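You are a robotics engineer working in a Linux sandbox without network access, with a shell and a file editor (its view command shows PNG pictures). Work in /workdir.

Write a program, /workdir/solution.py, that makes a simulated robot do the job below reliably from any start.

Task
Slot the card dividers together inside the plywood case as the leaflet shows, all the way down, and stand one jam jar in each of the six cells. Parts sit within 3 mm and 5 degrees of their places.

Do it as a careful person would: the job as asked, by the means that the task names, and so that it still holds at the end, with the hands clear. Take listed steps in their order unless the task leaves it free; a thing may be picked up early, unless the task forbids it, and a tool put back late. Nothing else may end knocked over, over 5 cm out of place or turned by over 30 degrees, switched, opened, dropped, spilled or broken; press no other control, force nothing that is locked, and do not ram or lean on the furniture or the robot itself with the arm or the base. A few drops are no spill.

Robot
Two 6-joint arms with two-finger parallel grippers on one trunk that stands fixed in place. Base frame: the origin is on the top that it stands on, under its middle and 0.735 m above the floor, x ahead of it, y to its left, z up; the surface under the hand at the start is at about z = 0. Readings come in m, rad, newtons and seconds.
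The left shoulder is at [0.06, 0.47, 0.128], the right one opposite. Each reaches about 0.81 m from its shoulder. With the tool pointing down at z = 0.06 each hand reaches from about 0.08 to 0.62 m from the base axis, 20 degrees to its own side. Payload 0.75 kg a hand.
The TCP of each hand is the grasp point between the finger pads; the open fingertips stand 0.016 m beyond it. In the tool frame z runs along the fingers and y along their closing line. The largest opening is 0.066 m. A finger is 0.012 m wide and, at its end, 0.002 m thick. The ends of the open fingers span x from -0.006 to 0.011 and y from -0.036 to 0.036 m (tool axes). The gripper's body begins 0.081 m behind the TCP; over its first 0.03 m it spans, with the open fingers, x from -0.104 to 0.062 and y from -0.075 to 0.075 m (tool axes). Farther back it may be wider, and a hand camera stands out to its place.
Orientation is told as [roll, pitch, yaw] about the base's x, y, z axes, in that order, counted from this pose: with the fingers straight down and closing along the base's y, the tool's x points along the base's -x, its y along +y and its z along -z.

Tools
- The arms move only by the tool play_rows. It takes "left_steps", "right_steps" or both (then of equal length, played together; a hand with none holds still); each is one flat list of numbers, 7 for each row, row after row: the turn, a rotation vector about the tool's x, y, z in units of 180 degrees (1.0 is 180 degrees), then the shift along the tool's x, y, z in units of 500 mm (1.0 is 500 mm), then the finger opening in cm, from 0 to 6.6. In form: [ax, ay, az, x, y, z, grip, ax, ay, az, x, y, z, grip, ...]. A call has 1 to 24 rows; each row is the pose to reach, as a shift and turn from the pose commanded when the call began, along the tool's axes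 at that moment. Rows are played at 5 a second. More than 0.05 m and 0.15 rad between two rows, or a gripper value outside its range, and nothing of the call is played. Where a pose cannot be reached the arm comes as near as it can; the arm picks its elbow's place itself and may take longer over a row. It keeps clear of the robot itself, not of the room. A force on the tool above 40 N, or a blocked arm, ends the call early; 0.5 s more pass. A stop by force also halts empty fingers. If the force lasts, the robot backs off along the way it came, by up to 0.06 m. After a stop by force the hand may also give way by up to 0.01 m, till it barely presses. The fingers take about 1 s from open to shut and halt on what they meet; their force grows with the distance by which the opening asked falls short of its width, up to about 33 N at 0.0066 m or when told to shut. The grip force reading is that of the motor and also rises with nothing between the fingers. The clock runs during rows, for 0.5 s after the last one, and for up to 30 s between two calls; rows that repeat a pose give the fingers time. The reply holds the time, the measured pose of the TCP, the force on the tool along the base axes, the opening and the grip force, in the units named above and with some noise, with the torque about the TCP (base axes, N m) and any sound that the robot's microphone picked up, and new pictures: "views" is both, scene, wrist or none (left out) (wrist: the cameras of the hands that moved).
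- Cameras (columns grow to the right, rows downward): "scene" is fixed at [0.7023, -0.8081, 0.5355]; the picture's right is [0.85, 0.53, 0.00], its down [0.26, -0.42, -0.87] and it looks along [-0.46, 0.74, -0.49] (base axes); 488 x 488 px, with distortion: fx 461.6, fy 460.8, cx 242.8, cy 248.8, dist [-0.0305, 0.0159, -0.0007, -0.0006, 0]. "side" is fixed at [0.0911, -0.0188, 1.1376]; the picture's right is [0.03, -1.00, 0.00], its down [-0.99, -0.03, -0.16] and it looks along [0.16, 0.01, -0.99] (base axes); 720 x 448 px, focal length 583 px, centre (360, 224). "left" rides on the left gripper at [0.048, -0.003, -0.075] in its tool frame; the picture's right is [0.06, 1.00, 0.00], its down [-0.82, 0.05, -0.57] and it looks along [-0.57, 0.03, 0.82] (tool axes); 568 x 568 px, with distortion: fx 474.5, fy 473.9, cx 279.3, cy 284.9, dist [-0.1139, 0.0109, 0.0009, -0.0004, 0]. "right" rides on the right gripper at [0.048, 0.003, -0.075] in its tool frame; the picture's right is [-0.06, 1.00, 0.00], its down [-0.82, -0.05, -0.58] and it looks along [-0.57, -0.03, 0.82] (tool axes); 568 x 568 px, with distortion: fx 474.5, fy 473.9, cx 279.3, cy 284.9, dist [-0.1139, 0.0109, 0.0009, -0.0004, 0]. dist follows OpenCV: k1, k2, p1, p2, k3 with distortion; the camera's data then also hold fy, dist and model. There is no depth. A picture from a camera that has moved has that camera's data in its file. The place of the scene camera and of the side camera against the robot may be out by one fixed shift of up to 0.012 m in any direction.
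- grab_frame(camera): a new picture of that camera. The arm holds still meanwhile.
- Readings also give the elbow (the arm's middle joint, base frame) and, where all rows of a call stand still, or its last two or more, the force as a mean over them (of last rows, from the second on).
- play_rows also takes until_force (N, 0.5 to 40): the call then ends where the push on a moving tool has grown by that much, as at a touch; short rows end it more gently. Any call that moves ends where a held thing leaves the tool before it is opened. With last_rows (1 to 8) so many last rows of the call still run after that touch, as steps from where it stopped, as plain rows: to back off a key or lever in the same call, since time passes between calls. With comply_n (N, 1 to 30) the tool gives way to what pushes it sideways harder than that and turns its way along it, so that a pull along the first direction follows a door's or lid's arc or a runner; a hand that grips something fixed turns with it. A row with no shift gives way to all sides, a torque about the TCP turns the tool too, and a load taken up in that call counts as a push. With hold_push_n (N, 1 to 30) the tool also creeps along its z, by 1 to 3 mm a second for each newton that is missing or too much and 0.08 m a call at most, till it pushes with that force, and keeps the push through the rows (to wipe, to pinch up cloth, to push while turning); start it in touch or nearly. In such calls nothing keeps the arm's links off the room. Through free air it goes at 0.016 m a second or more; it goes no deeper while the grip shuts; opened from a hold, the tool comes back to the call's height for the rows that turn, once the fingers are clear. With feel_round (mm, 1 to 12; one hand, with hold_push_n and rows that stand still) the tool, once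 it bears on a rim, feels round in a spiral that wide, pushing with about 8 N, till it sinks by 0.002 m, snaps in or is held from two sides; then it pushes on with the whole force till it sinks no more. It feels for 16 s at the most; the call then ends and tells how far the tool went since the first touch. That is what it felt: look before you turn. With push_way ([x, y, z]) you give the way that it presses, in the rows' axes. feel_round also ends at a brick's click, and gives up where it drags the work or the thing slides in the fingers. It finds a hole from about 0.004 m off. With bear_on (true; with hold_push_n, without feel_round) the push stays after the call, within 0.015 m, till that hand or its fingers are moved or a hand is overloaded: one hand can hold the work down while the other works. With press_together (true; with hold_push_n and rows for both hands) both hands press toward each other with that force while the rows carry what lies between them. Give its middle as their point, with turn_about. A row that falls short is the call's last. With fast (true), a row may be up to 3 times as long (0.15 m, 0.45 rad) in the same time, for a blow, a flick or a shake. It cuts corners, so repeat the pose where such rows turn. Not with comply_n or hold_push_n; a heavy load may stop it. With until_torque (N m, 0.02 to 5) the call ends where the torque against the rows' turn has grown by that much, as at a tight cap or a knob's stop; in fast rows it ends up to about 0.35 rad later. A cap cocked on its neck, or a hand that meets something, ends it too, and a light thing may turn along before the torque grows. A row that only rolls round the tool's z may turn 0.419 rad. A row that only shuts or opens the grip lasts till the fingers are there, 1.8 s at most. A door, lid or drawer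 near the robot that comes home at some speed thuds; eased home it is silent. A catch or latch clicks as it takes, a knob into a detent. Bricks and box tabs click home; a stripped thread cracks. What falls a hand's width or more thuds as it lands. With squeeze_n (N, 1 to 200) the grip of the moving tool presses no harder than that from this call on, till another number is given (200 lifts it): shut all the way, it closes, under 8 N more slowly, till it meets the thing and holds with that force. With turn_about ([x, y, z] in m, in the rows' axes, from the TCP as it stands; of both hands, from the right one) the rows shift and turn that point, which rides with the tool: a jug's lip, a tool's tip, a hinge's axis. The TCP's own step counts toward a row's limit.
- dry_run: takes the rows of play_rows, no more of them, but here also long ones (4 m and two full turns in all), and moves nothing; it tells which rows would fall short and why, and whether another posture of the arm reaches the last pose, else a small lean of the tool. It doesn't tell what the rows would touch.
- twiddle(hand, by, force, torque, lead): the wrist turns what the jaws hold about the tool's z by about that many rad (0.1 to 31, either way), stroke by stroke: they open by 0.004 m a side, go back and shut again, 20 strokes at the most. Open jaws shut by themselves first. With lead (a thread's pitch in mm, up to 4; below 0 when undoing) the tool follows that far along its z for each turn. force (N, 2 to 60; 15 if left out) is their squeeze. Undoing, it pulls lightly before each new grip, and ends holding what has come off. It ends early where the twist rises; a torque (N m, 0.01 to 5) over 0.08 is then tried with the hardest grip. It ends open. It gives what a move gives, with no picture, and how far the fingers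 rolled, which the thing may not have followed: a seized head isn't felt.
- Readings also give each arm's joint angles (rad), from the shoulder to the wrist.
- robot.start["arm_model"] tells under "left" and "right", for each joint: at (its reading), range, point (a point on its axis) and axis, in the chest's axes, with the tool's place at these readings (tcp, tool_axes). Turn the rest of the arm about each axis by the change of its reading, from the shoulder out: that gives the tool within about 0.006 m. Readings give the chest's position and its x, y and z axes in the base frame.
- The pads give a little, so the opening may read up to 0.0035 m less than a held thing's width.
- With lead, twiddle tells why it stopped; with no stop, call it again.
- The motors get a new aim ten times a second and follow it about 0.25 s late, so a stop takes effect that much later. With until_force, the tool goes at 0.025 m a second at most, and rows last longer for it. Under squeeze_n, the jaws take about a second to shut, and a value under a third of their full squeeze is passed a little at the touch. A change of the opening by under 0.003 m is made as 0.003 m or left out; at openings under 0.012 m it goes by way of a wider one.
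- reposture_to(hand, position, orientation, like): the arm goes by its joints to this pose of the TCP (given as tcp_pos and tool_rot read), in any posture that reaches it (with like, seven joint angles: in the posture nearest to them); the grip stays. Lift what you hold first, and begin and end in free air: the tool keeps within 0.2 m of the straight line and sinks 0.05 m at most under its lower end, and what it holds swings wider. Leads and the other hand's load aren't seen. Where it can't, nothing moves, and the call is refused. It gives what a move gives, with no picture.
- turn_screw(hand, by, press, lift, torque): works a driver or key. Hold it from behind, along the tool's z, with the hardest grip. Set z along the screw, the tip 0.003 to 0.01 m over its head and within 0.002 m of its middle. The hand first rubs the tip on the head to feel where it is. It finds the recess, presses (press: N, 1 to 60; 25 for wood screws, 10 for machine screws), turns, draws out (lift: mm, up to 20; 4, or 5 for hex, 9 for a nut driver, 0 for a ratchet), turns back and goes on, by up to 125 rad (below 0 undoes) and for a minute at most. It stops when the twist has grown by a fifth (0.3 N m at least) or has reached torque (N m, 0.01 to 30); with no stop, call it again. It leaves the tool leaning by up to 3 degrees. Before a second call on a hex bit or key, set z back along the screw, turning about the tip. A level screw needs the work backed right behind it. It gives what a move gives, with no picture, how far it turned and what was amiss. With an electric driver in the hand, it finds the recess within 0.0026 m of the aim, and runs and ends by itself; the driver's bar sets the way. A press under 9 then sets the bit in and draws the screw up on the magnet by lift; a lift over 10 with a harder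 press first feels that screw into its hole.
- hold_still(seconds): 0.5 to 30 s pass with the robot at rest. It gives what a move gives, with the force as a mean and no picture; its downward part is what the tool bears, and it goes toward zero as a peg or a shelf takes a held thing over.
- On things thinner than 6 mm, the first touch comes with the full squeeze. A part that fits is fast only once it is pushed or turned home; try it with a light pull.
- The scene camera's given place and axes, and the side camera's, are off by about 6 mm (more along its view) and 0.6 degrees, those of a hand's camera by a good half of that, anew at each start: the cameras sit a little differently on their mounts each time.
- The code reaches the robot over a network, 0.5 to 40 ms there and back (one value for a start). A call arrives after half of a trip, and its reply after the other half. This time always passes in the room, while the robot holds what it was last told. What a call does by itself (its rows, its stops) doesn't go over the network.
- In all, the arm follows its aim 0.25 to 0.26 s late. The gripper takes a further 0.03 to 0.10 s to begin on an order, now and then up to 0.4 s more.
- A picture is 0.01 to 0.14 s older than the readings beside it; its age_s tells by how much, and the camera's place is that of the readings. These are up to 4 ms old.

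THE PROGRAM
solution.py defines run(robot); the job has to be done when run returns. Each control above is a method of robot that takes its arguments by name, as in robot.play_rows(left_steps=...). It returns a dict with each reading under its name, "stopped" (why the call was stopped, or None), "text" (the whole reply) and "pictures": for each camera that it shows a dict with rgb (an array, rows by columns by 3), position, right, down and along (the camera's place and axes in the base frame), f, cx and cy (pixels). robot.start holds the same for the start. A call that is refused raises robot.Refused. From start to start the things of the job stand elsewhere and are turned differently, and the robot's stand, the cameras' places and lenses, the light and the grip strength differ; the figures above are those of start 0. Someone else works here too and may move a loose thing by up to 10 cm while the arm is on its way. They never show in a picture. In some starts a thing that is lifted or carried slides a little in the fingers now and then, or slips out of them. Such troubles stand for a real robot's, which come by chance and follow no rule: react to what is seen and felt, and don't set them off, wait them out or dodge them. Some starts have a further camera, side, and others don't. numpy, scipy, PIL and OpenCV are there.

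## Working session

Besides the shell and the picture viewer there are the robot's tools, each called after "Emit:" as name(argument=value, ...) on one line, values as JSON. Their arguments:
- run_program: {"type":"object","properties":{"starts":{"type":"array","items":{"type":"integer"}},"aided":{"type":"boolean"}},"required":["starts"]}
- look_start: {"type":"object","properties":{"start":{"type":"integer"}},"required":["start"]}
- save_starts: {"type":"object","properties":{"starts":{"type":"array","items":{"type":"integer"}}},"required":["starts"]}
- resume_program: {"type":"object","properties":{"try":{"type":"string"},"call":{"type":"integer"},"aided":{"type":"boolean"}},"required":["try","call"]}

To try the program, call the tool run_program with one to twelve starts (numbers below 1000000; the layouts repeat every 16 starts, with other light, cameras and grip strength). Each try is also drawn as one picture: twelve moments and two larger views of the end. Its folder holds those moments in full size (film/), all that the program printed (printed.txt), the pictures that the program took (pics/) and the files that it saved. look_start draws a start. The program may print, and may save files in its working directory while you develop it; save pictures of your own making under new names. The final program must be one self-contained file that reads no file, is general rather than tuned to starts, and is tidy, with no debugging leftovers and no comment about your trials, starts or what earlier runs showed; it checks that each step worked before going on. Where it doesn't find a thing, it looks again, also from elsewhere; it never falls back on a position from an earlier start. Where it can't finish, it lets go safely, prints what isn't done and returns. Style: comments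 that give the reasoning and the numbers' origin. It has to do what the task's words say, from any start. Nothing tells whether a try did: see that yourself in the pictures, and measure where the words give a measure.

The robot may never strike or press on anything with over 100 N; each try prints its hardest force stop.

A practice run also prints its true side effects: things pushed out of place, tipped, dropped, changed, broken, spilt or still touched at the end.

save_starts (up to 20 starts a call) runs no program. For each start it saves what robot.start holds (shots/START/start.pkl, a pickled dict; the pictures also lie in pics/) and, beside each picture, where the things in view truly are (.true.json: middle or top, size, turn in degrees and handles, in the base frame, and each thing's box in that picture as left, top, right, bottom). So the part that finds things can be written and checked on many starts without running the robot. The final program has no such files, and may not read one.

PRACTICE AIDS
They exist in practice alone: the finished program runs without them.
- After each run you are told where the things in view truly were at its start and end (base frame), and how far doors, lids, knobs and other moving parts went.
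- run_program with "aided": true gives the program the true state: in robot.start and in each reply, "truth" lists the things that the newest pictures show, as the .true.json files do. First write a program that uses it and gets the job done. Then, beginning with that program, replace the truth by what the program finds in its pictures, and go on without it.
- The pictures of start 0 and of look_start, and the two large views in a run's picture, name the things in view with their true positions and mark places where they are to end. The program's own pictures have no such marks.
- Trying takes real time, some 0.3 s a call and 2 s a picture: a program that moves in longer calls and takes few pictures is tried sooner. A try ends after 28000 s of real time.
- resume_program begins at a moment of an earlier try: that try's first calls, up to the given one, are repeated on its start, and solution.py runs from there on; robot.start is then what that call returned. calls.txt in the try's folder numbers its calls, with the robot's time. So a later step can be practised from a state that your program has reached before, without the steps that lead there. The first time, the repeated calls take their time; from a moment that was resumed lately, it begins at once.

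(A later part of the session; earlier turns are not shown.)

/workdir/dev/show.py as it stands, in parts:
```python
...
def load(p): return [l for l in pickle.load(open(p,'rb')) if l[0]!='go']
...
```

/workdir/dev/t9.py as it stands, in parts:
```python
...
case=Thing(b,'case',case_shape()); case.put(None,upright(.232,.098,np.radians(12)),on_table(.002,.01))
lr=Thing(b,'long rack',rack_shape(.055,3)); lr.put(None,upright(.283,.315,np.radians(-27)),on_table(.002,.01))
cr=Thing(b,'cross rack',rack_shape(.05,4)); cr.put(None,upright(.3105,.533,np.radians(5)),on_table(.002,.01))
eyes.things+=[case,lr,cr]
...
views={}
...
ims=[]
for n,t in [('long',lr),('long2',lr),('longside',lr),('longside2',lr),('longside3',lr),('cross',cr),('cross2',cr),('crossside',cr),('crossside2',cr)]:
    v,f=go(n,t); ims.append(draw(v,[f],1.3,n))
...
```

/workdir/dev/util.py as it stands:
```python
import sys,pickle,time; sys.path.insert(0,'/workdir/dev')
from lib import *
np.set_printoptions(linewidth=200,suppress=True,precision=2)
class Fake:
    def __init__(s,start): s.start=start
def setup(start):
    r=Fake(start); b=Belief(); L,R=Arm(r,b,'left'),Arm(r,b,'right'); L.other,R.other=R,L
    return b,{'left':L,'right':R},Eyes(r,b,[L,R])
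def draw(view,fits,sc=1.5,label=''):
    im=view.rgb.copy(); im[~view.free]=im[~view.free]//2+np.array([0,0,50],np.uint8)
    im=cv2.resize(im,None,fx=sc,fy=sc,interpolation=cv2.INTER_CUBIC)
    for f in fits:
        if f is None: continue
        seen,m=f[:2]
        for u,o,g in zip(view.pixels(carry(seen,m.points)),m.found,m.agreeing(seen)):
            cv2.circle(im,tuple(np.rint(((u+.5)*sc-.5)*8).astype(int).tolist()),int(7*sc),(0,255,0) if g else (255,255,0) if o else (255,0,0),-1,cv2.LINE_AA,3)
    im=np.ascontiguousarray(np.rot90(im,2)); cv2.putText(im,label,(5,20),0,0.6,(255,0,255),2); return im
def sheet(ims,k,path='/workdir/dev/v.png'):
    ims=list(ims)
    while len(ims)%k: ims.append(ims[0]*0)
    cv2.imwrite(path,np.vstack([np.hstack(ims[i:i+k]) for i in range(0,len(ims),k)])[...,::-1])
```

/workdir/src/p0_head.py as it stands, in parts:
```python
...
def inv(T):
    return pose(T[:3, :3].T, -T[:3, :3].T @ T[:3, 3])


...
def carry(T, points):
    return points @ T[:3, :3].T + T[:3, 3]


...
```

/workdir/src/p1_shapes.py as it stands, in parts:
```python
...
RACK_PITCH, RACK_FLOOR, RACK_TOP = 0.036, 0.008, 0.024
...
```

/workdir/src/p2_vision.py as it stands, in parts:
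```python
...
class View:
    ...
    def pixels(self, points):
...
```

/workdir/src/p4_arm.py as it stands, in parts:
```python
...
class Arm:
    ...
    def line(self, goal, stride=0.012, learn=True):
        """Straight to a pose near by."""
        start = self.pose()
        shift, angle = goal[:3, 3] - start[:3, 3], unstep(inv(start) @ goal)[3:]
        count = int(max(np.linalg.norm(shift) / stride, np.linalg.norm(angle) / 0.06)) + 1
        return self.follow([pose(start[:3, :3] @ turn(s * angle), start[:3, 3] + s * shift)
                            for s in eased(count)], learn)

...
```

View /workdir/dev/v.png

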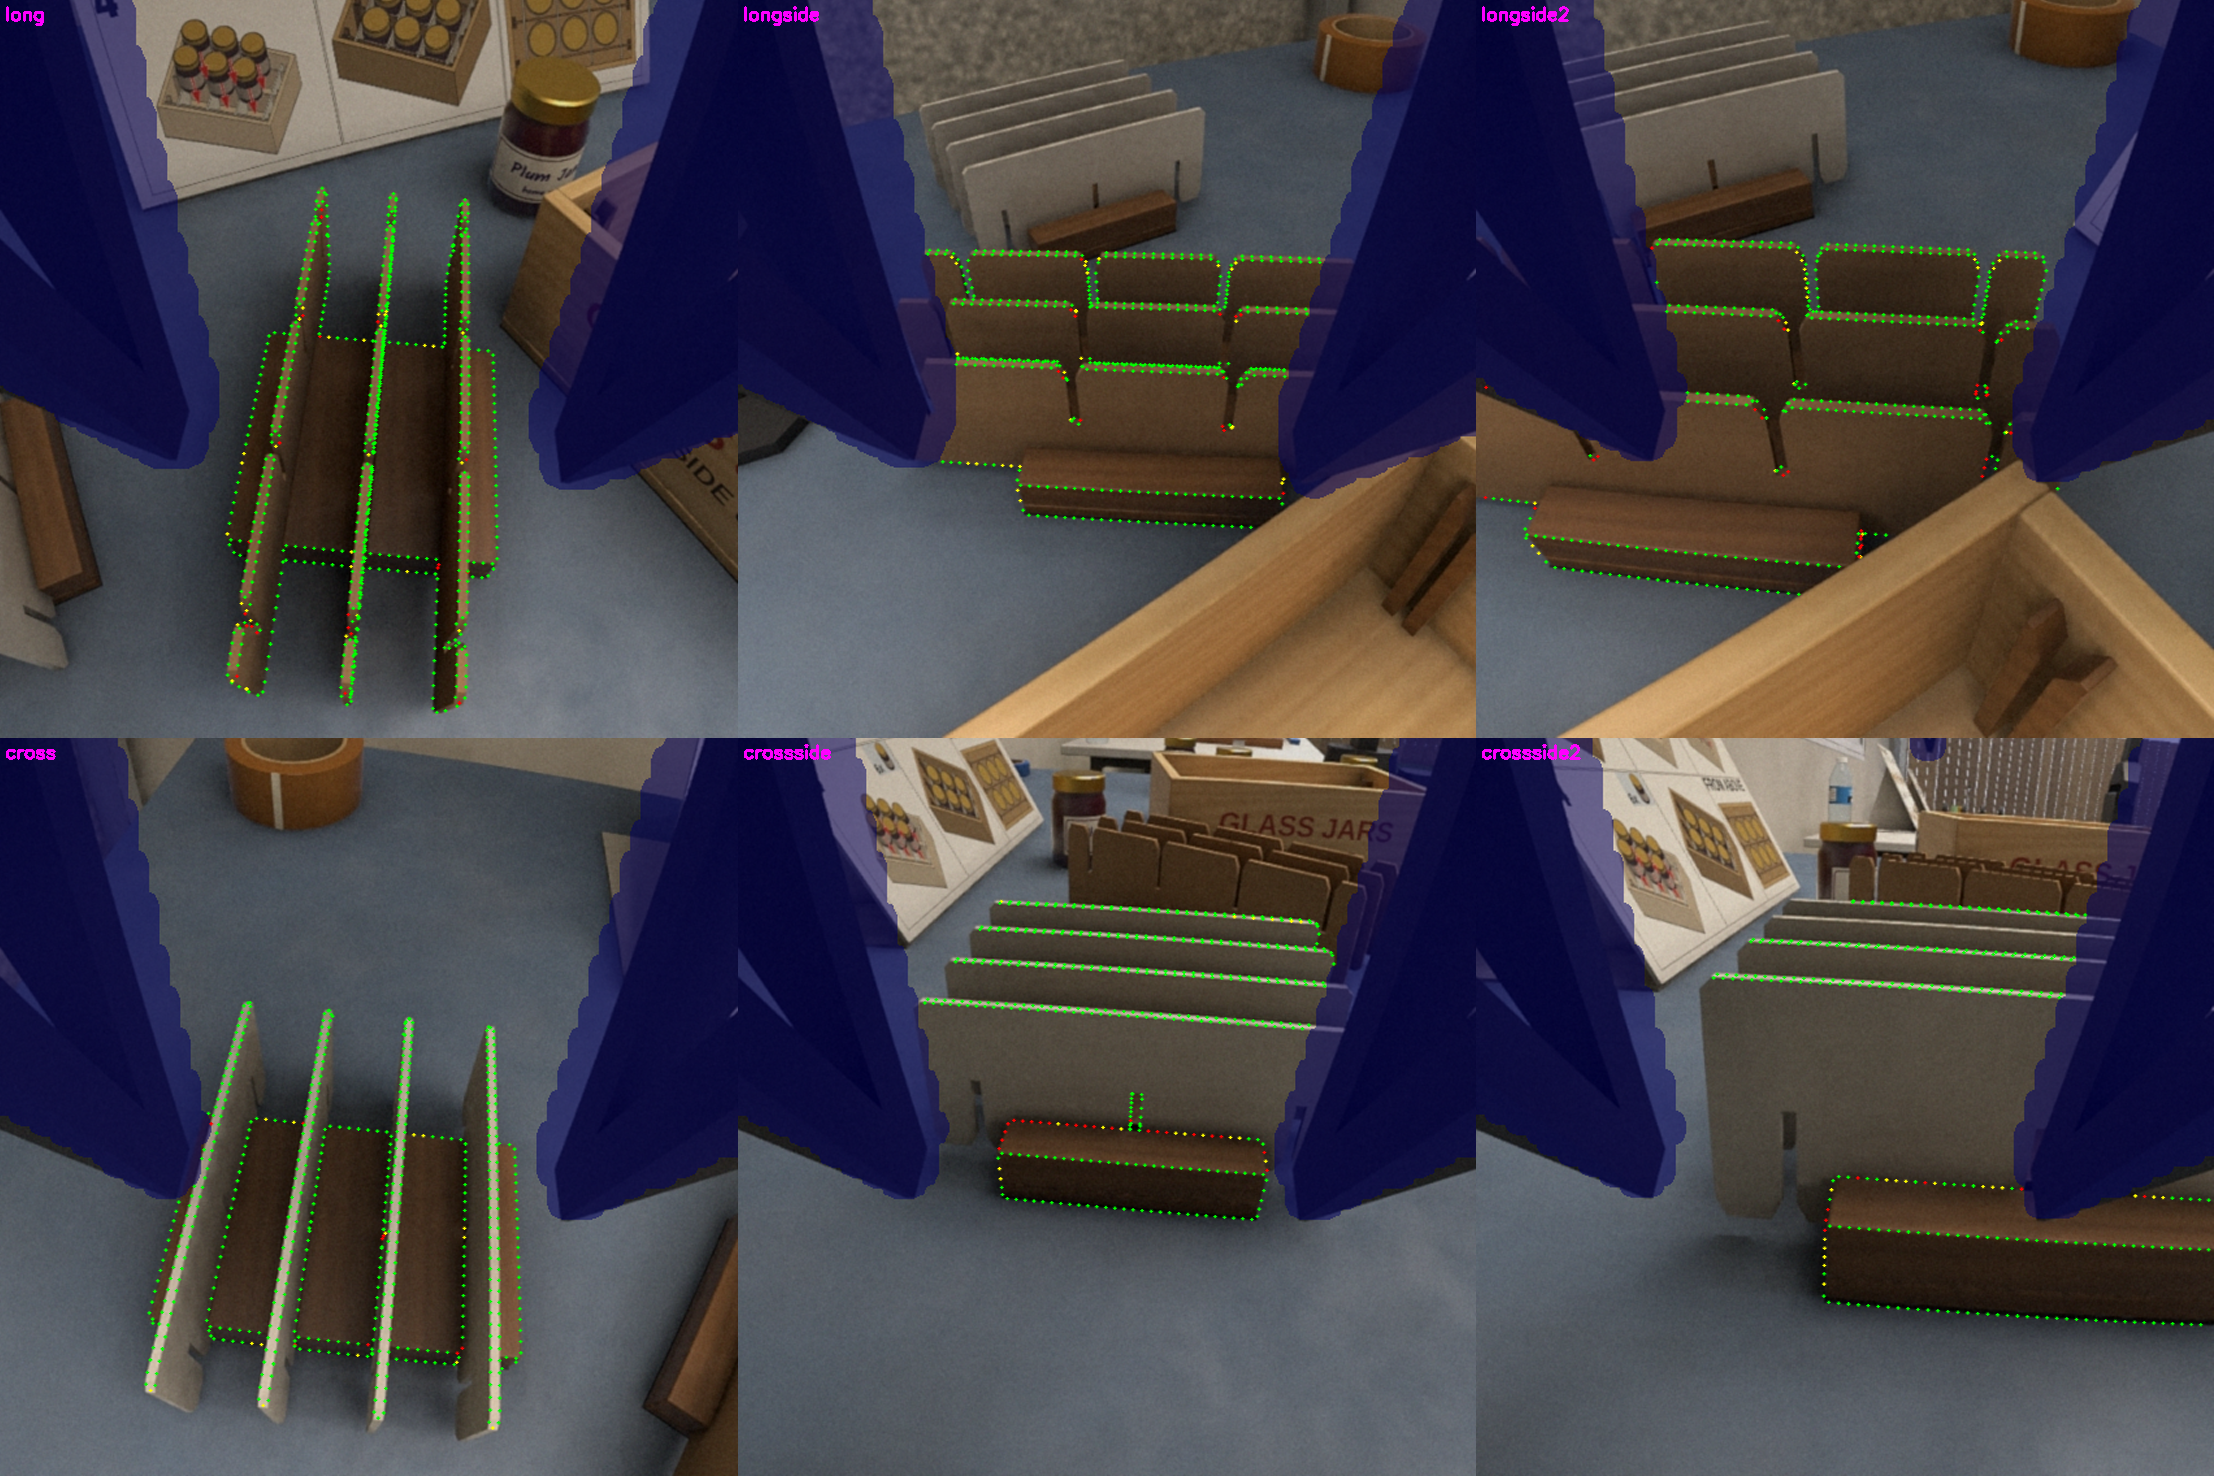

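```bash
cd /workdir && cat > dev/t10.py <<'E'
from t9 import *
def rect(v,seen,y,xs,zs,sc=14000):
    xx,zz=np.meshgrid(np.arange(xs[0],xs[1],1/sc),np.arange(zs[1],zs[0],-1/sc))
    P=np.stack([xx,np.full(xx.shape,y),zz],-1)
    im=cv2.remap(v.rgb,*[a.astype(np.float32) for a in np.moveaxis(v.pixels(carry(seen,P)),-1,0)],cv2.INTER_CUBIC)
    im=np.clip(im*1.9,0,255).astype(np.uint8)
    for x in np.arange(np.ceil(xs[0]/.005)*.005,xs[1],.005):
        u=int((x-xs[0])*sc); cv2.line(im,(u,0),(u,12),(255,0,0)); 
        if round(x*1000)%10==0: cv2.putText(im,'%d'%round(x*1000),(u-10,26),0,.4,(255,255,0))
        for z in np.arange(0,.07,.005): cv2.circle(im,(u,int((zs[1]-z-RACK_FLOOR)*sc)),1,(0,255,255),-1)
    for z in np.arange(0,.07,.01): cv2.putText(im,'%d'%round(z*1000),(2,int((zs[1]-z-RACK_FLOOR)*sc)+4),0,.4,(255,255,0))
    return im
ims=[]
v,f=views['longside2','long rack']; print(inv(f[0])[:3,3]); ims.append(rect(v,f[0],-.036-.0015,(-.01,.12),(0.002,.08),9000))
v,f=views['longside3','long rack']; print(inv(f[0])[:3,3]); ims.append(rect(v,f[0],-.036-.0015,(-.12,.01),(0.002,.08),9000))
v,f=views['crossside2','cross rack']; print(inv(f[0])[:3,3]); ims.append(rect(v,f[0],.054+.0015,(-.04,.09),(0.002,.08),9000))
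v,f=views['crossside','cross rack']; ims.append(rect(v,f[0],.054+.0015,(-.04,.09),(0.002,.08),9000))
ims=[i[:700,:1168] for i in ims]
sheet(ims,2)
E
python3 dev/t10.py | tail -3
```

```text
[ 0.07 -0.14  0.2 ]
[ 0.08 -0.1   0.18]
[0.04 0.19 0.11]
```

View /workdir/dev/v.png

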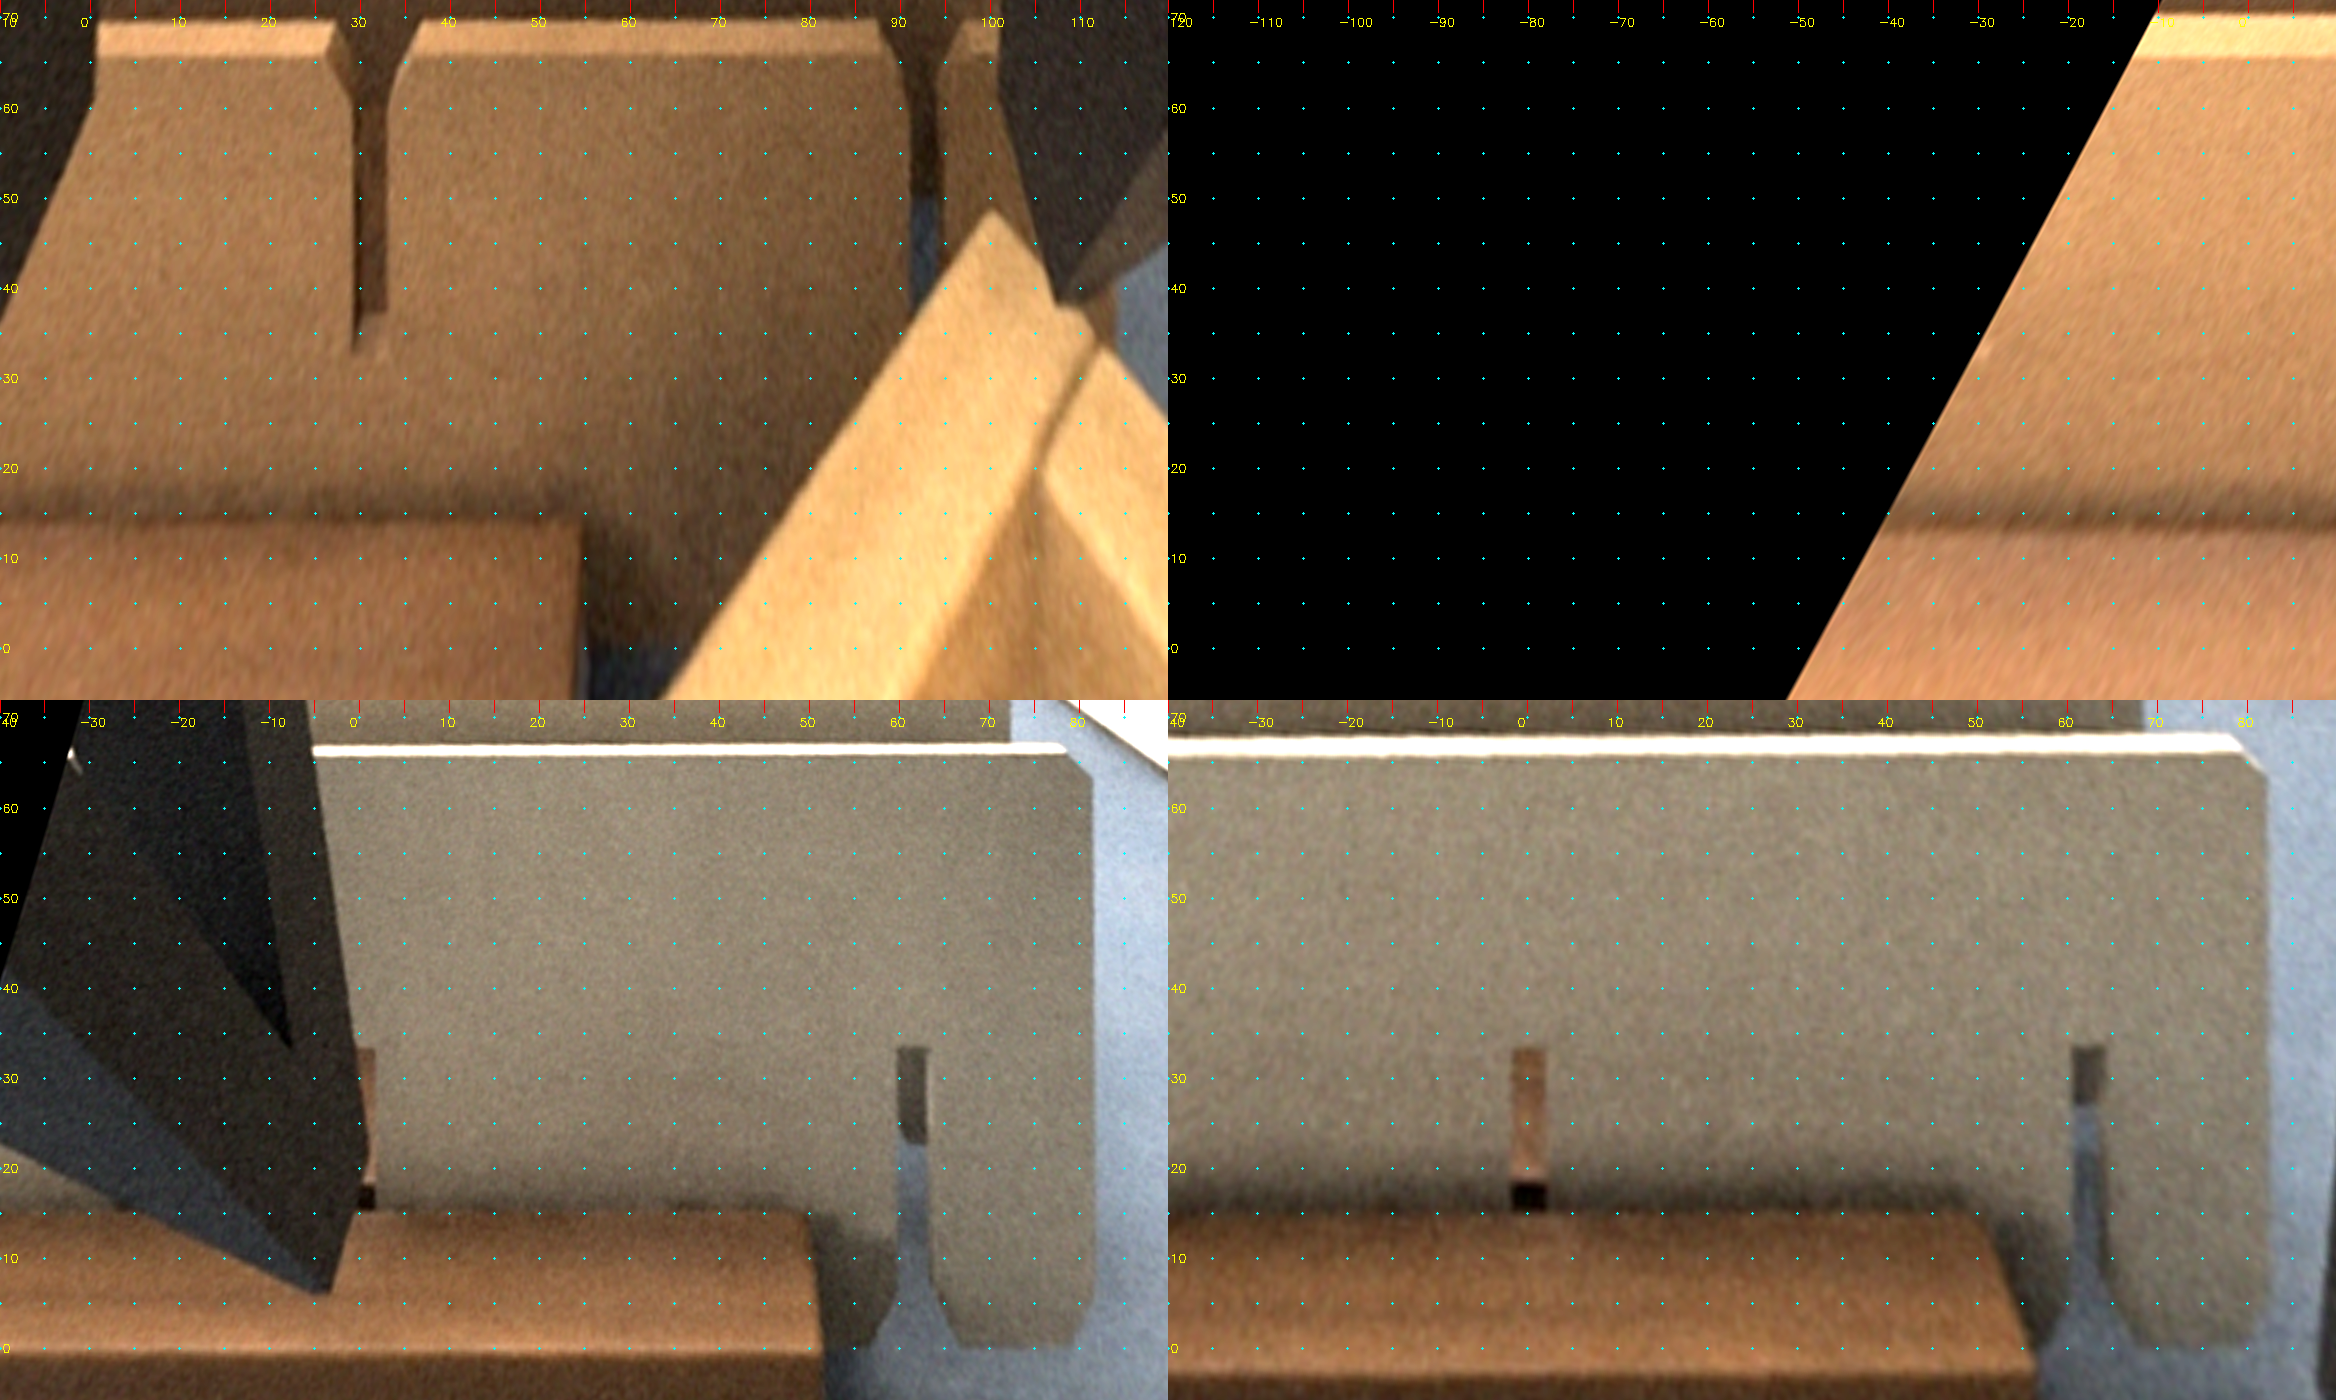

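```bash
cd /workdir && python3 - <<'E'
import json,glob,numpy as np,cv2
ims=[]
for s in range(16):
    T={}
    for f in glob.glob(f'shots/{s}/pics/*.true.json'):
        for t in json.load(open(f))['things']: T[(t['name'],tuple(t['centre']))]=t
    im=np.full((420,560,3),255,np.uint8); P=lambda x,y:(int(280-y*400),int(370-x*400))
    for t in T.values():
        c=np.array(t['centre'][:2]); a=np.radians(t['yaw']); R=np.array([[np.cos(a),-np.sin(a)],[np.sin(a),np.cos(a)]])
        if 'jam' in t['name'] or 'tape' in t['name']: cv2.circle(im,P(*c),int(t['size'][0]*200),(0,150,200),2); continue
        pts=[P(*(c+R@(np.array(k)*t['size'][:2]/2))) for k in((1,1),(1,-1),(-1,-1),(-1,1))]
        cv2.polylines(im,[np.array(pts)],True,(200,0,0) if 'leaf' in t['name'] else (0,0,0),1)
        if 'leaf' in t['name']: print(s,t['centre'],t['yaw'],t['tilt'])
    for y in(.47,-.47): cv2.circle(im,P(.06,y),20,(0,0,255),1); cv2.circle(im,P(.06,y),int(.55*400),(180,180,255),1)
    cv2.circle(im,P(0,0),20,(0,0,255),1); cv2.putText(im,str(s),(5,25),0,.8,(0,0,0),2); cv2.rectangle(im,(0,0),(559,419),(0,0,0))
    ims.append(im)
cv2.imwrite('dev/v.png',np.vstack([np.hstack(ims[i:i+4]) for i in range(0,16,4)]))
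E
```

```text
0 [0.636, 0.061, 0.133] -89.0 0
4 [0.618, -0.13, 0.133] -89.0 0
7 [0.565, 0.013, 0.133] -88.0 0
11 [0.633, -0.027, 0.133] -95.0 0
12 [0.618, 0.149, 0.133] -89.0 0
```

View /workdir/dev/v.png

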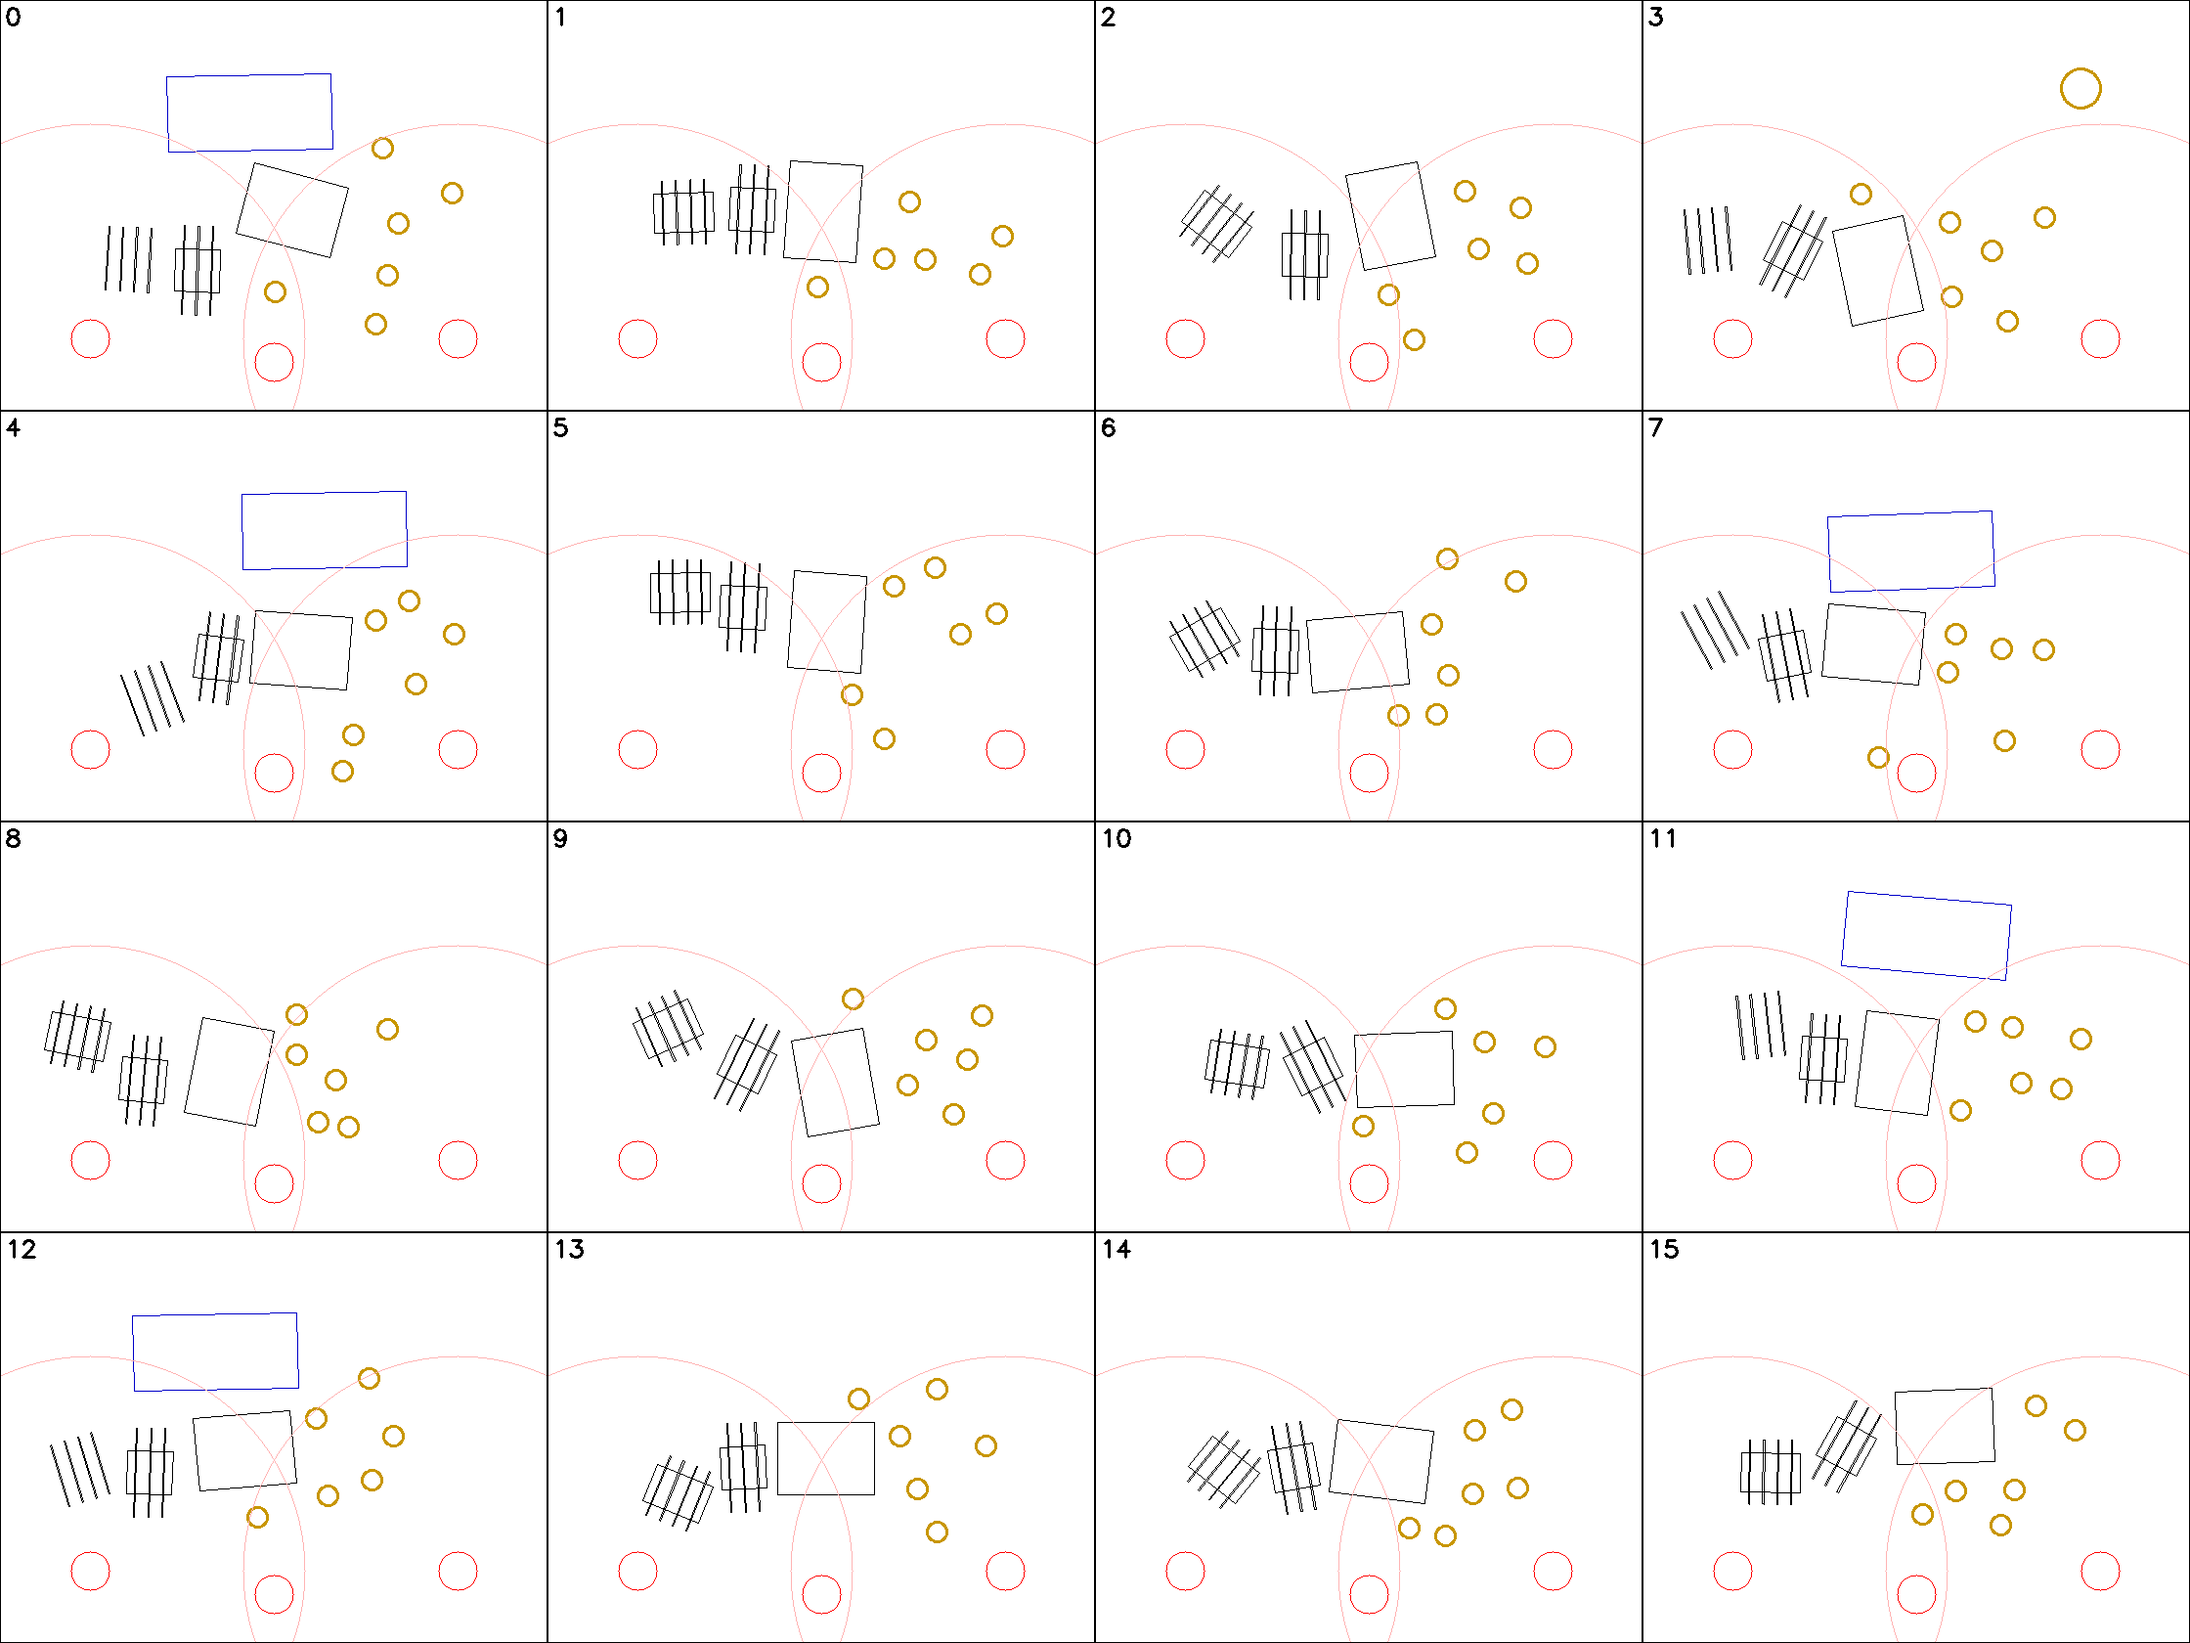

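```bash
cd /workdir && python3 - <<'E'
import pickle
log=pickle.load(open('runs/003_start3/log.pkl','rb'))
g=[l for l in log if l[0]=='go']
print(g[3][2]['text']); print({k:v for k,v in g[3][2].items() if k not in('text','truth')})
s=pickle.load(open('shots/3/start.pkl','rb'))
print(s['arm_model']['left']); print(s.keys()); print(s['text'][:1500])
E
cat runs/005_start9/printed.txt | head -30
```

```text
time_s: 5.1
left_tcp_pos: [0.2822, 0.1098, 0.1335]
left_tool_rot: [0.002, -0.005, 0.213]
left_force: [-0.6, 0.3, 2.9]
left_torque: [0.15, 0.08, 0.02]
left_grip_width: 0.0659
left_grasp_force: 0.1
left_joint angles: [1.021, 0.248, 0.0, 1.56, -0.003, 1.332, 1.234]
left_elbow: [0.129, 0.3581, 0.404]
right_tcp_pos: [0.3954, -0.4702, 0.2035]
right_tool_rot: [-0.002, 0.016, 0.0]
right_force: [-2.2, -0.8, -1.1]
right_torque: [0.0, -0.12, 0.0]
right_grip_width: 0.0659
right_grasp_force: 0.0
right_joint angles: [0.002, -0.066, 0.0, 1.73, -0.002, 1.492, 0.002]
right_elbow: [0.0999, -0.47, 0.4308]
left joints allow a turn about the tool's z of: [4.189, -1.745]
chest position: [-0.0002, -0.0001, 0.128]
chest axes: [[1.0, 0.0, 0.0], [0.0, 1.0, 0.0], [0.0, 0.0, 1.0]]
{'stopped': None, 'time_s': 5.1, 'left_tcp_pos': [0.2822, 0.1098, 0.1335], 'left_tool_rot': [0.002, -0.005, 0.213], 'left_force': [-0.6, 0.3, 2.9], 'left_torque': [0.15, 0.08, 0.02], 'left_grip_width': 0.0659, 'left_grasp_force': 0.1, 'left_joint angles': [1.021, 0.248, 0.0, 1.56, -0.003, 1.332, 1.234], 'left_elbow': [0.129, 0.3581, 0.404], 'right_tcp_pos': [0.3954, -0.4702, 0.2035], 'right_tool_rot': [-0.002, 0.016, 0.0], 'right_force': [-2.2, -0.8, -1.1], 'right_torque': [0.0, -0.12, 0.0], 'right_grip_width': 0.0659, 'right_grasp_force': 0.0, 'right_joint angles': [0.002, -0.066, 0.0, 1.73, -0.002, 1.492, 0.002], 'right_elbow':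 [0.0999, -0.47, 0.4308], "left joints allow a turn about the tool's z of": [4.189, -1.745], 'chest position': [-0.0002, -0.0001, 0.128], 'chest axes': [[1.0, 0.0, 0.0], [0.0, 1.0, 0.0], [0.0, 0.0, 1.0]]}
{'at': [0.61959, -0.24278, 0.0, 1.37253, -0.00105, 2.02511, 0.6182], 'range': [[-3.05433, 3.05433], [-1.81514, 1.22173], [0.0, 0.0], [0.03491, 3.10669], [-3.05433, 3.05433], [-1.8326, 2.19911], [-3.05433, 3.05433]], 'point': [[0.06, 0.47, -0.048], [0.06, 0.47, 0.0], [0.06, 0.47, 0.0], [0.0483, 0.4783, 0.3056], [0.1956, 0.3733, 0.391], [0.2692, 0.3208, 0.4337], [0.2681, 0.3217, 0.3289]], 'axis': [[0.0, 0.0, -1.0], [0.5807, 0.8141, 0.0], [0.0, 0.0, 0.0], [0.5807, 0.8141, 0.0], [-0.7361, 0.5251, -0.427], [0.5803, 0.8144, 0.001], [0.0101, -0.0084, 0.9999]], 'slides': [False, False, False, False, False, False, False], 'tcp': [0.2672, 0.3225, 0.2339], 'tool_axes': [[-1.0, 0.0001, 0.0093], [0.0002, 1.0, 0.0084], [-0.0093, 0.0084, -0.9999]]}
dict_keys(['stopped', 'text', 'time_s', 'left_tcp_pos', 'left_tool_rot', 'left_force', 'left_torque', 'left_grip_width', 'left_grasp_force', 'left_joint angles', 'left_elbow', 'right_tcp_pos', 'right_tool_rot', 'right_force', 'right_torque', 'right_grip_width', 'right_grasp_force', 'right_joint angles', 'right_elbow', 'chest position', 'chest axes', 'pictures', 'arm_model'])
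time_s: 0.0
left_tcp_pos: [0.2671, 0.3225, 0.362]
left_tool_rot: [0.009, 0.009, 0.0]
left_force: [-1.3, 0.0, -0.1]
left_torque: [-0.01, -0.04, 0.01]
left_grip_width: 0.0659
left_grasp_force: 0.1
left_joint angles: [0.62, -0.243, 0.0, 1.372, -0.002, 2.025, 0.618]
left_elbow: [0.0481, 0.478, 0.4339]
right_tcp_pos: [0.3954, -0.4702, 0.2033]
right_tool_rot: [-0.002, 0.014, 0.0]
right_force: [0.5, -0.6, 0.7]
right_torque: [0.05, -0.01, -0.03]
right_grip_width: 0.0659
right_grasp_force: 0.0
right_joint angles: [0.002, -0.066, 0.0, 1.731, -0.002, 1.492, 0.002]
right_elbow: [0.0999, -0.47, 0.4308]
chest position: [-0.0002, -0.0001, 0.128]
chest axes: [[1.0, 0.0, 0.0], [0.0, 1.0, 0.0], [0.0, 0.0, 1.0]]
arr cmd [0. 0. 0. 0. 0. 0.] meas [-3.  -9.7  8.4  2.2  4.6 -0.9] F [-5.6, 8.4, -2.8] t 3.1
hold cmd [0. 0. 0. 0. 0. 0.] meas [-3.3 -6.4  4.7  2.8  2.3 -1.1] F [-4.4, 8.2, -3.3] t 4.1
hold cmd [0. 0. 0. 0. 0. 0.] meas [-2.8 -7.3  6.2  1.7  0.1 -0.7] F [-4.7, 8.0, -2.1] t 5.1
hold cmd [0. 0. 0. 0. 0. 0.] meas [-2.8 -6.3  4.1  1.7  1.1 -0.7] F [-3.6, 7.0, -2.7] t 6.6
hold cmd [0. 0. 0. 0. 0. 0.] meas [-2.9 -5.3  2.8  1.7  1.4 -0.8] F [-4.2, 5.8, -0.8] t 9.1
hold cmd [0. 0. 0. 0. 0. 0.] meas [-2.9 -5.3  2.8  2.3 -1.4 -0.7] F [-2.6, 5.0, -0.4] t 13.6
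hold cmd [0. 0. 0. 0. 0. 0.] meas [-3.1 -3.   0.3  2.3 -1.2 -0.9] F [-0.9, 1.9, 0.1] t 22.1
hold cmd [0. 0. 0. 0. 0. 0.] meas [-2.8 -0.1 -1.1  0.6 -1.5 -0.7] F [-1.6, 2.3, 0.1] t 38.6
step cmd [4. 4. 4. 4. 4. 4.] meas [-2.1 -0.2 -1.   4.5  0.7  1.2] F [-0.4, 0.8, 0.8] t 39.3
step cmd [8. 8. 8. 8. 8. 8.] meas [ 3.7  7.4  3.9  6.7 11.8  4.2] F [-5.5, 8.6, -2.3] t 40.0
step cmd [12. 12. 12. 12. 12. 12.] meas [ 8.   7.1  6.  10.1 11.3  8.8] F [0.4, -1.5, 1.9] t 40.8
step cmd [16. 16. 16. 16. 16. 16.] meas [14.2 12.1 12.2 13.9 18.2 17.3] F [-4.6, 6.1, -1.2] t 41.6
step cmd [20. 20. 20. 20. 20. 20.] meas [18.5 13.9 16.  18.6 19.1 22. ] F [0.3, -1.7, 1.7] t 42.3
step cmd [24. 24. 24. 24. 24. 24.] meas [21.5 19.4 21.9 22.5 25.6 25.4] F [-6.3, 7.0, -1.8] t 43.0
step cmd [28. 28. 28. 28. 28. 28.] meas [24.2 21.2 20.8 26.3 27.2 24.3] F [-0.3, -0.1, 2.6] t 43.7
step cmd [24. 24. 24. 24. 24. 24.] meas [24.5 21.6 21.4 25.2 28.1 24.7] F [-5.7, 8.2, -2.9] t 44.4
step cmd [20. 20. 20. 20. 20. 20.] meas [24.2 21.2 21.3 20.7 25.7 23.1] F [-1.8, 4.4, -1.7] t 45.1
step cmd [16. 16. 16. 16. 16. 16.] meas [18.2 21.7 11.3 21.  23.9 15.9] F [-4.6, 6.0, -3.0] t 45.9
step cmd [12. 12. 12. 12. 12. 12.] meas [14.9 23.2 10.  17.  10.8 11.1] F [6.4, -9.0, 2.7] t 46.6
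step cmd [8. 8. 8. 8. 8. 8.] meas [10.9 22.1 10.7 11.9  7.3  9.8] F [3.5, -4.5, 0.7] t 47.3
step cmd [4. 4. 4. 4. 4. 4.] meas [ 7.1 21.7  2.3  9.1  8.2  5.8] F [-1.0, 2.2, -4.5] t 48.0
step cmd [0. 0. 0. 0. 0. 0.] meas [ 0.5 20.4 -0.8  3.7  6.6 -1.2] F [3.4, -4.2, -1.1] t 48.9
step cmd [-4. -4. -4. -4. -4. -4.] meas [-0.8 18.3 -1.1  0.8 -1.  -2.7] F [3.3, -5.7, -0.4] t 49.6
step cmd [-8. -8. -8. -8. -8. -8.] meas [-5.1 16.  -8.8 -3.2 -2.9 -7.3] F [1.4, -1.1, -3.6] t 50.4
step cmd [0. 0. 0. 0. 0. 0.] meas [-4.1 17.6  1.1 -0.1 -2.  -6.1] F [6.8, -12.4, 2.6] t 51.1
hold cmd [0. 0. 0. 0. 0. 0.] meas [-3.3 15.5  3.8 -1.2 -4.4 -5.3] F [6.5, -11.2, 2.1] t 52.6
hold cmd [0. 0. 0. 0. 0. 0.] meas [-3.2 15.8  2.6 -1.2 -3.5 -5.2] F [6.0, -9.9, 1.9] t 55.1
hold cmd [0. 0. 0. 0. 0. 0.] meas [-3.4 12.5  5.9  0.5 -4.5 -5.3] F [5.1, -8.7, 1.3] t 59.6
same cmd [0. 0. 0. 0. 0. 0.] meas [-3.3 12.1  5.8  0.5 -4.1 -5.2] F [4.4, -7.4, 0.3] t 60.3
same cmd [0. 0. 0. 0. 0. 0.] meas [-3.3 12.1  5.5  0.5 -3.7 -5.2] F [4.6, -7.4, 2.1] t 61.0
```

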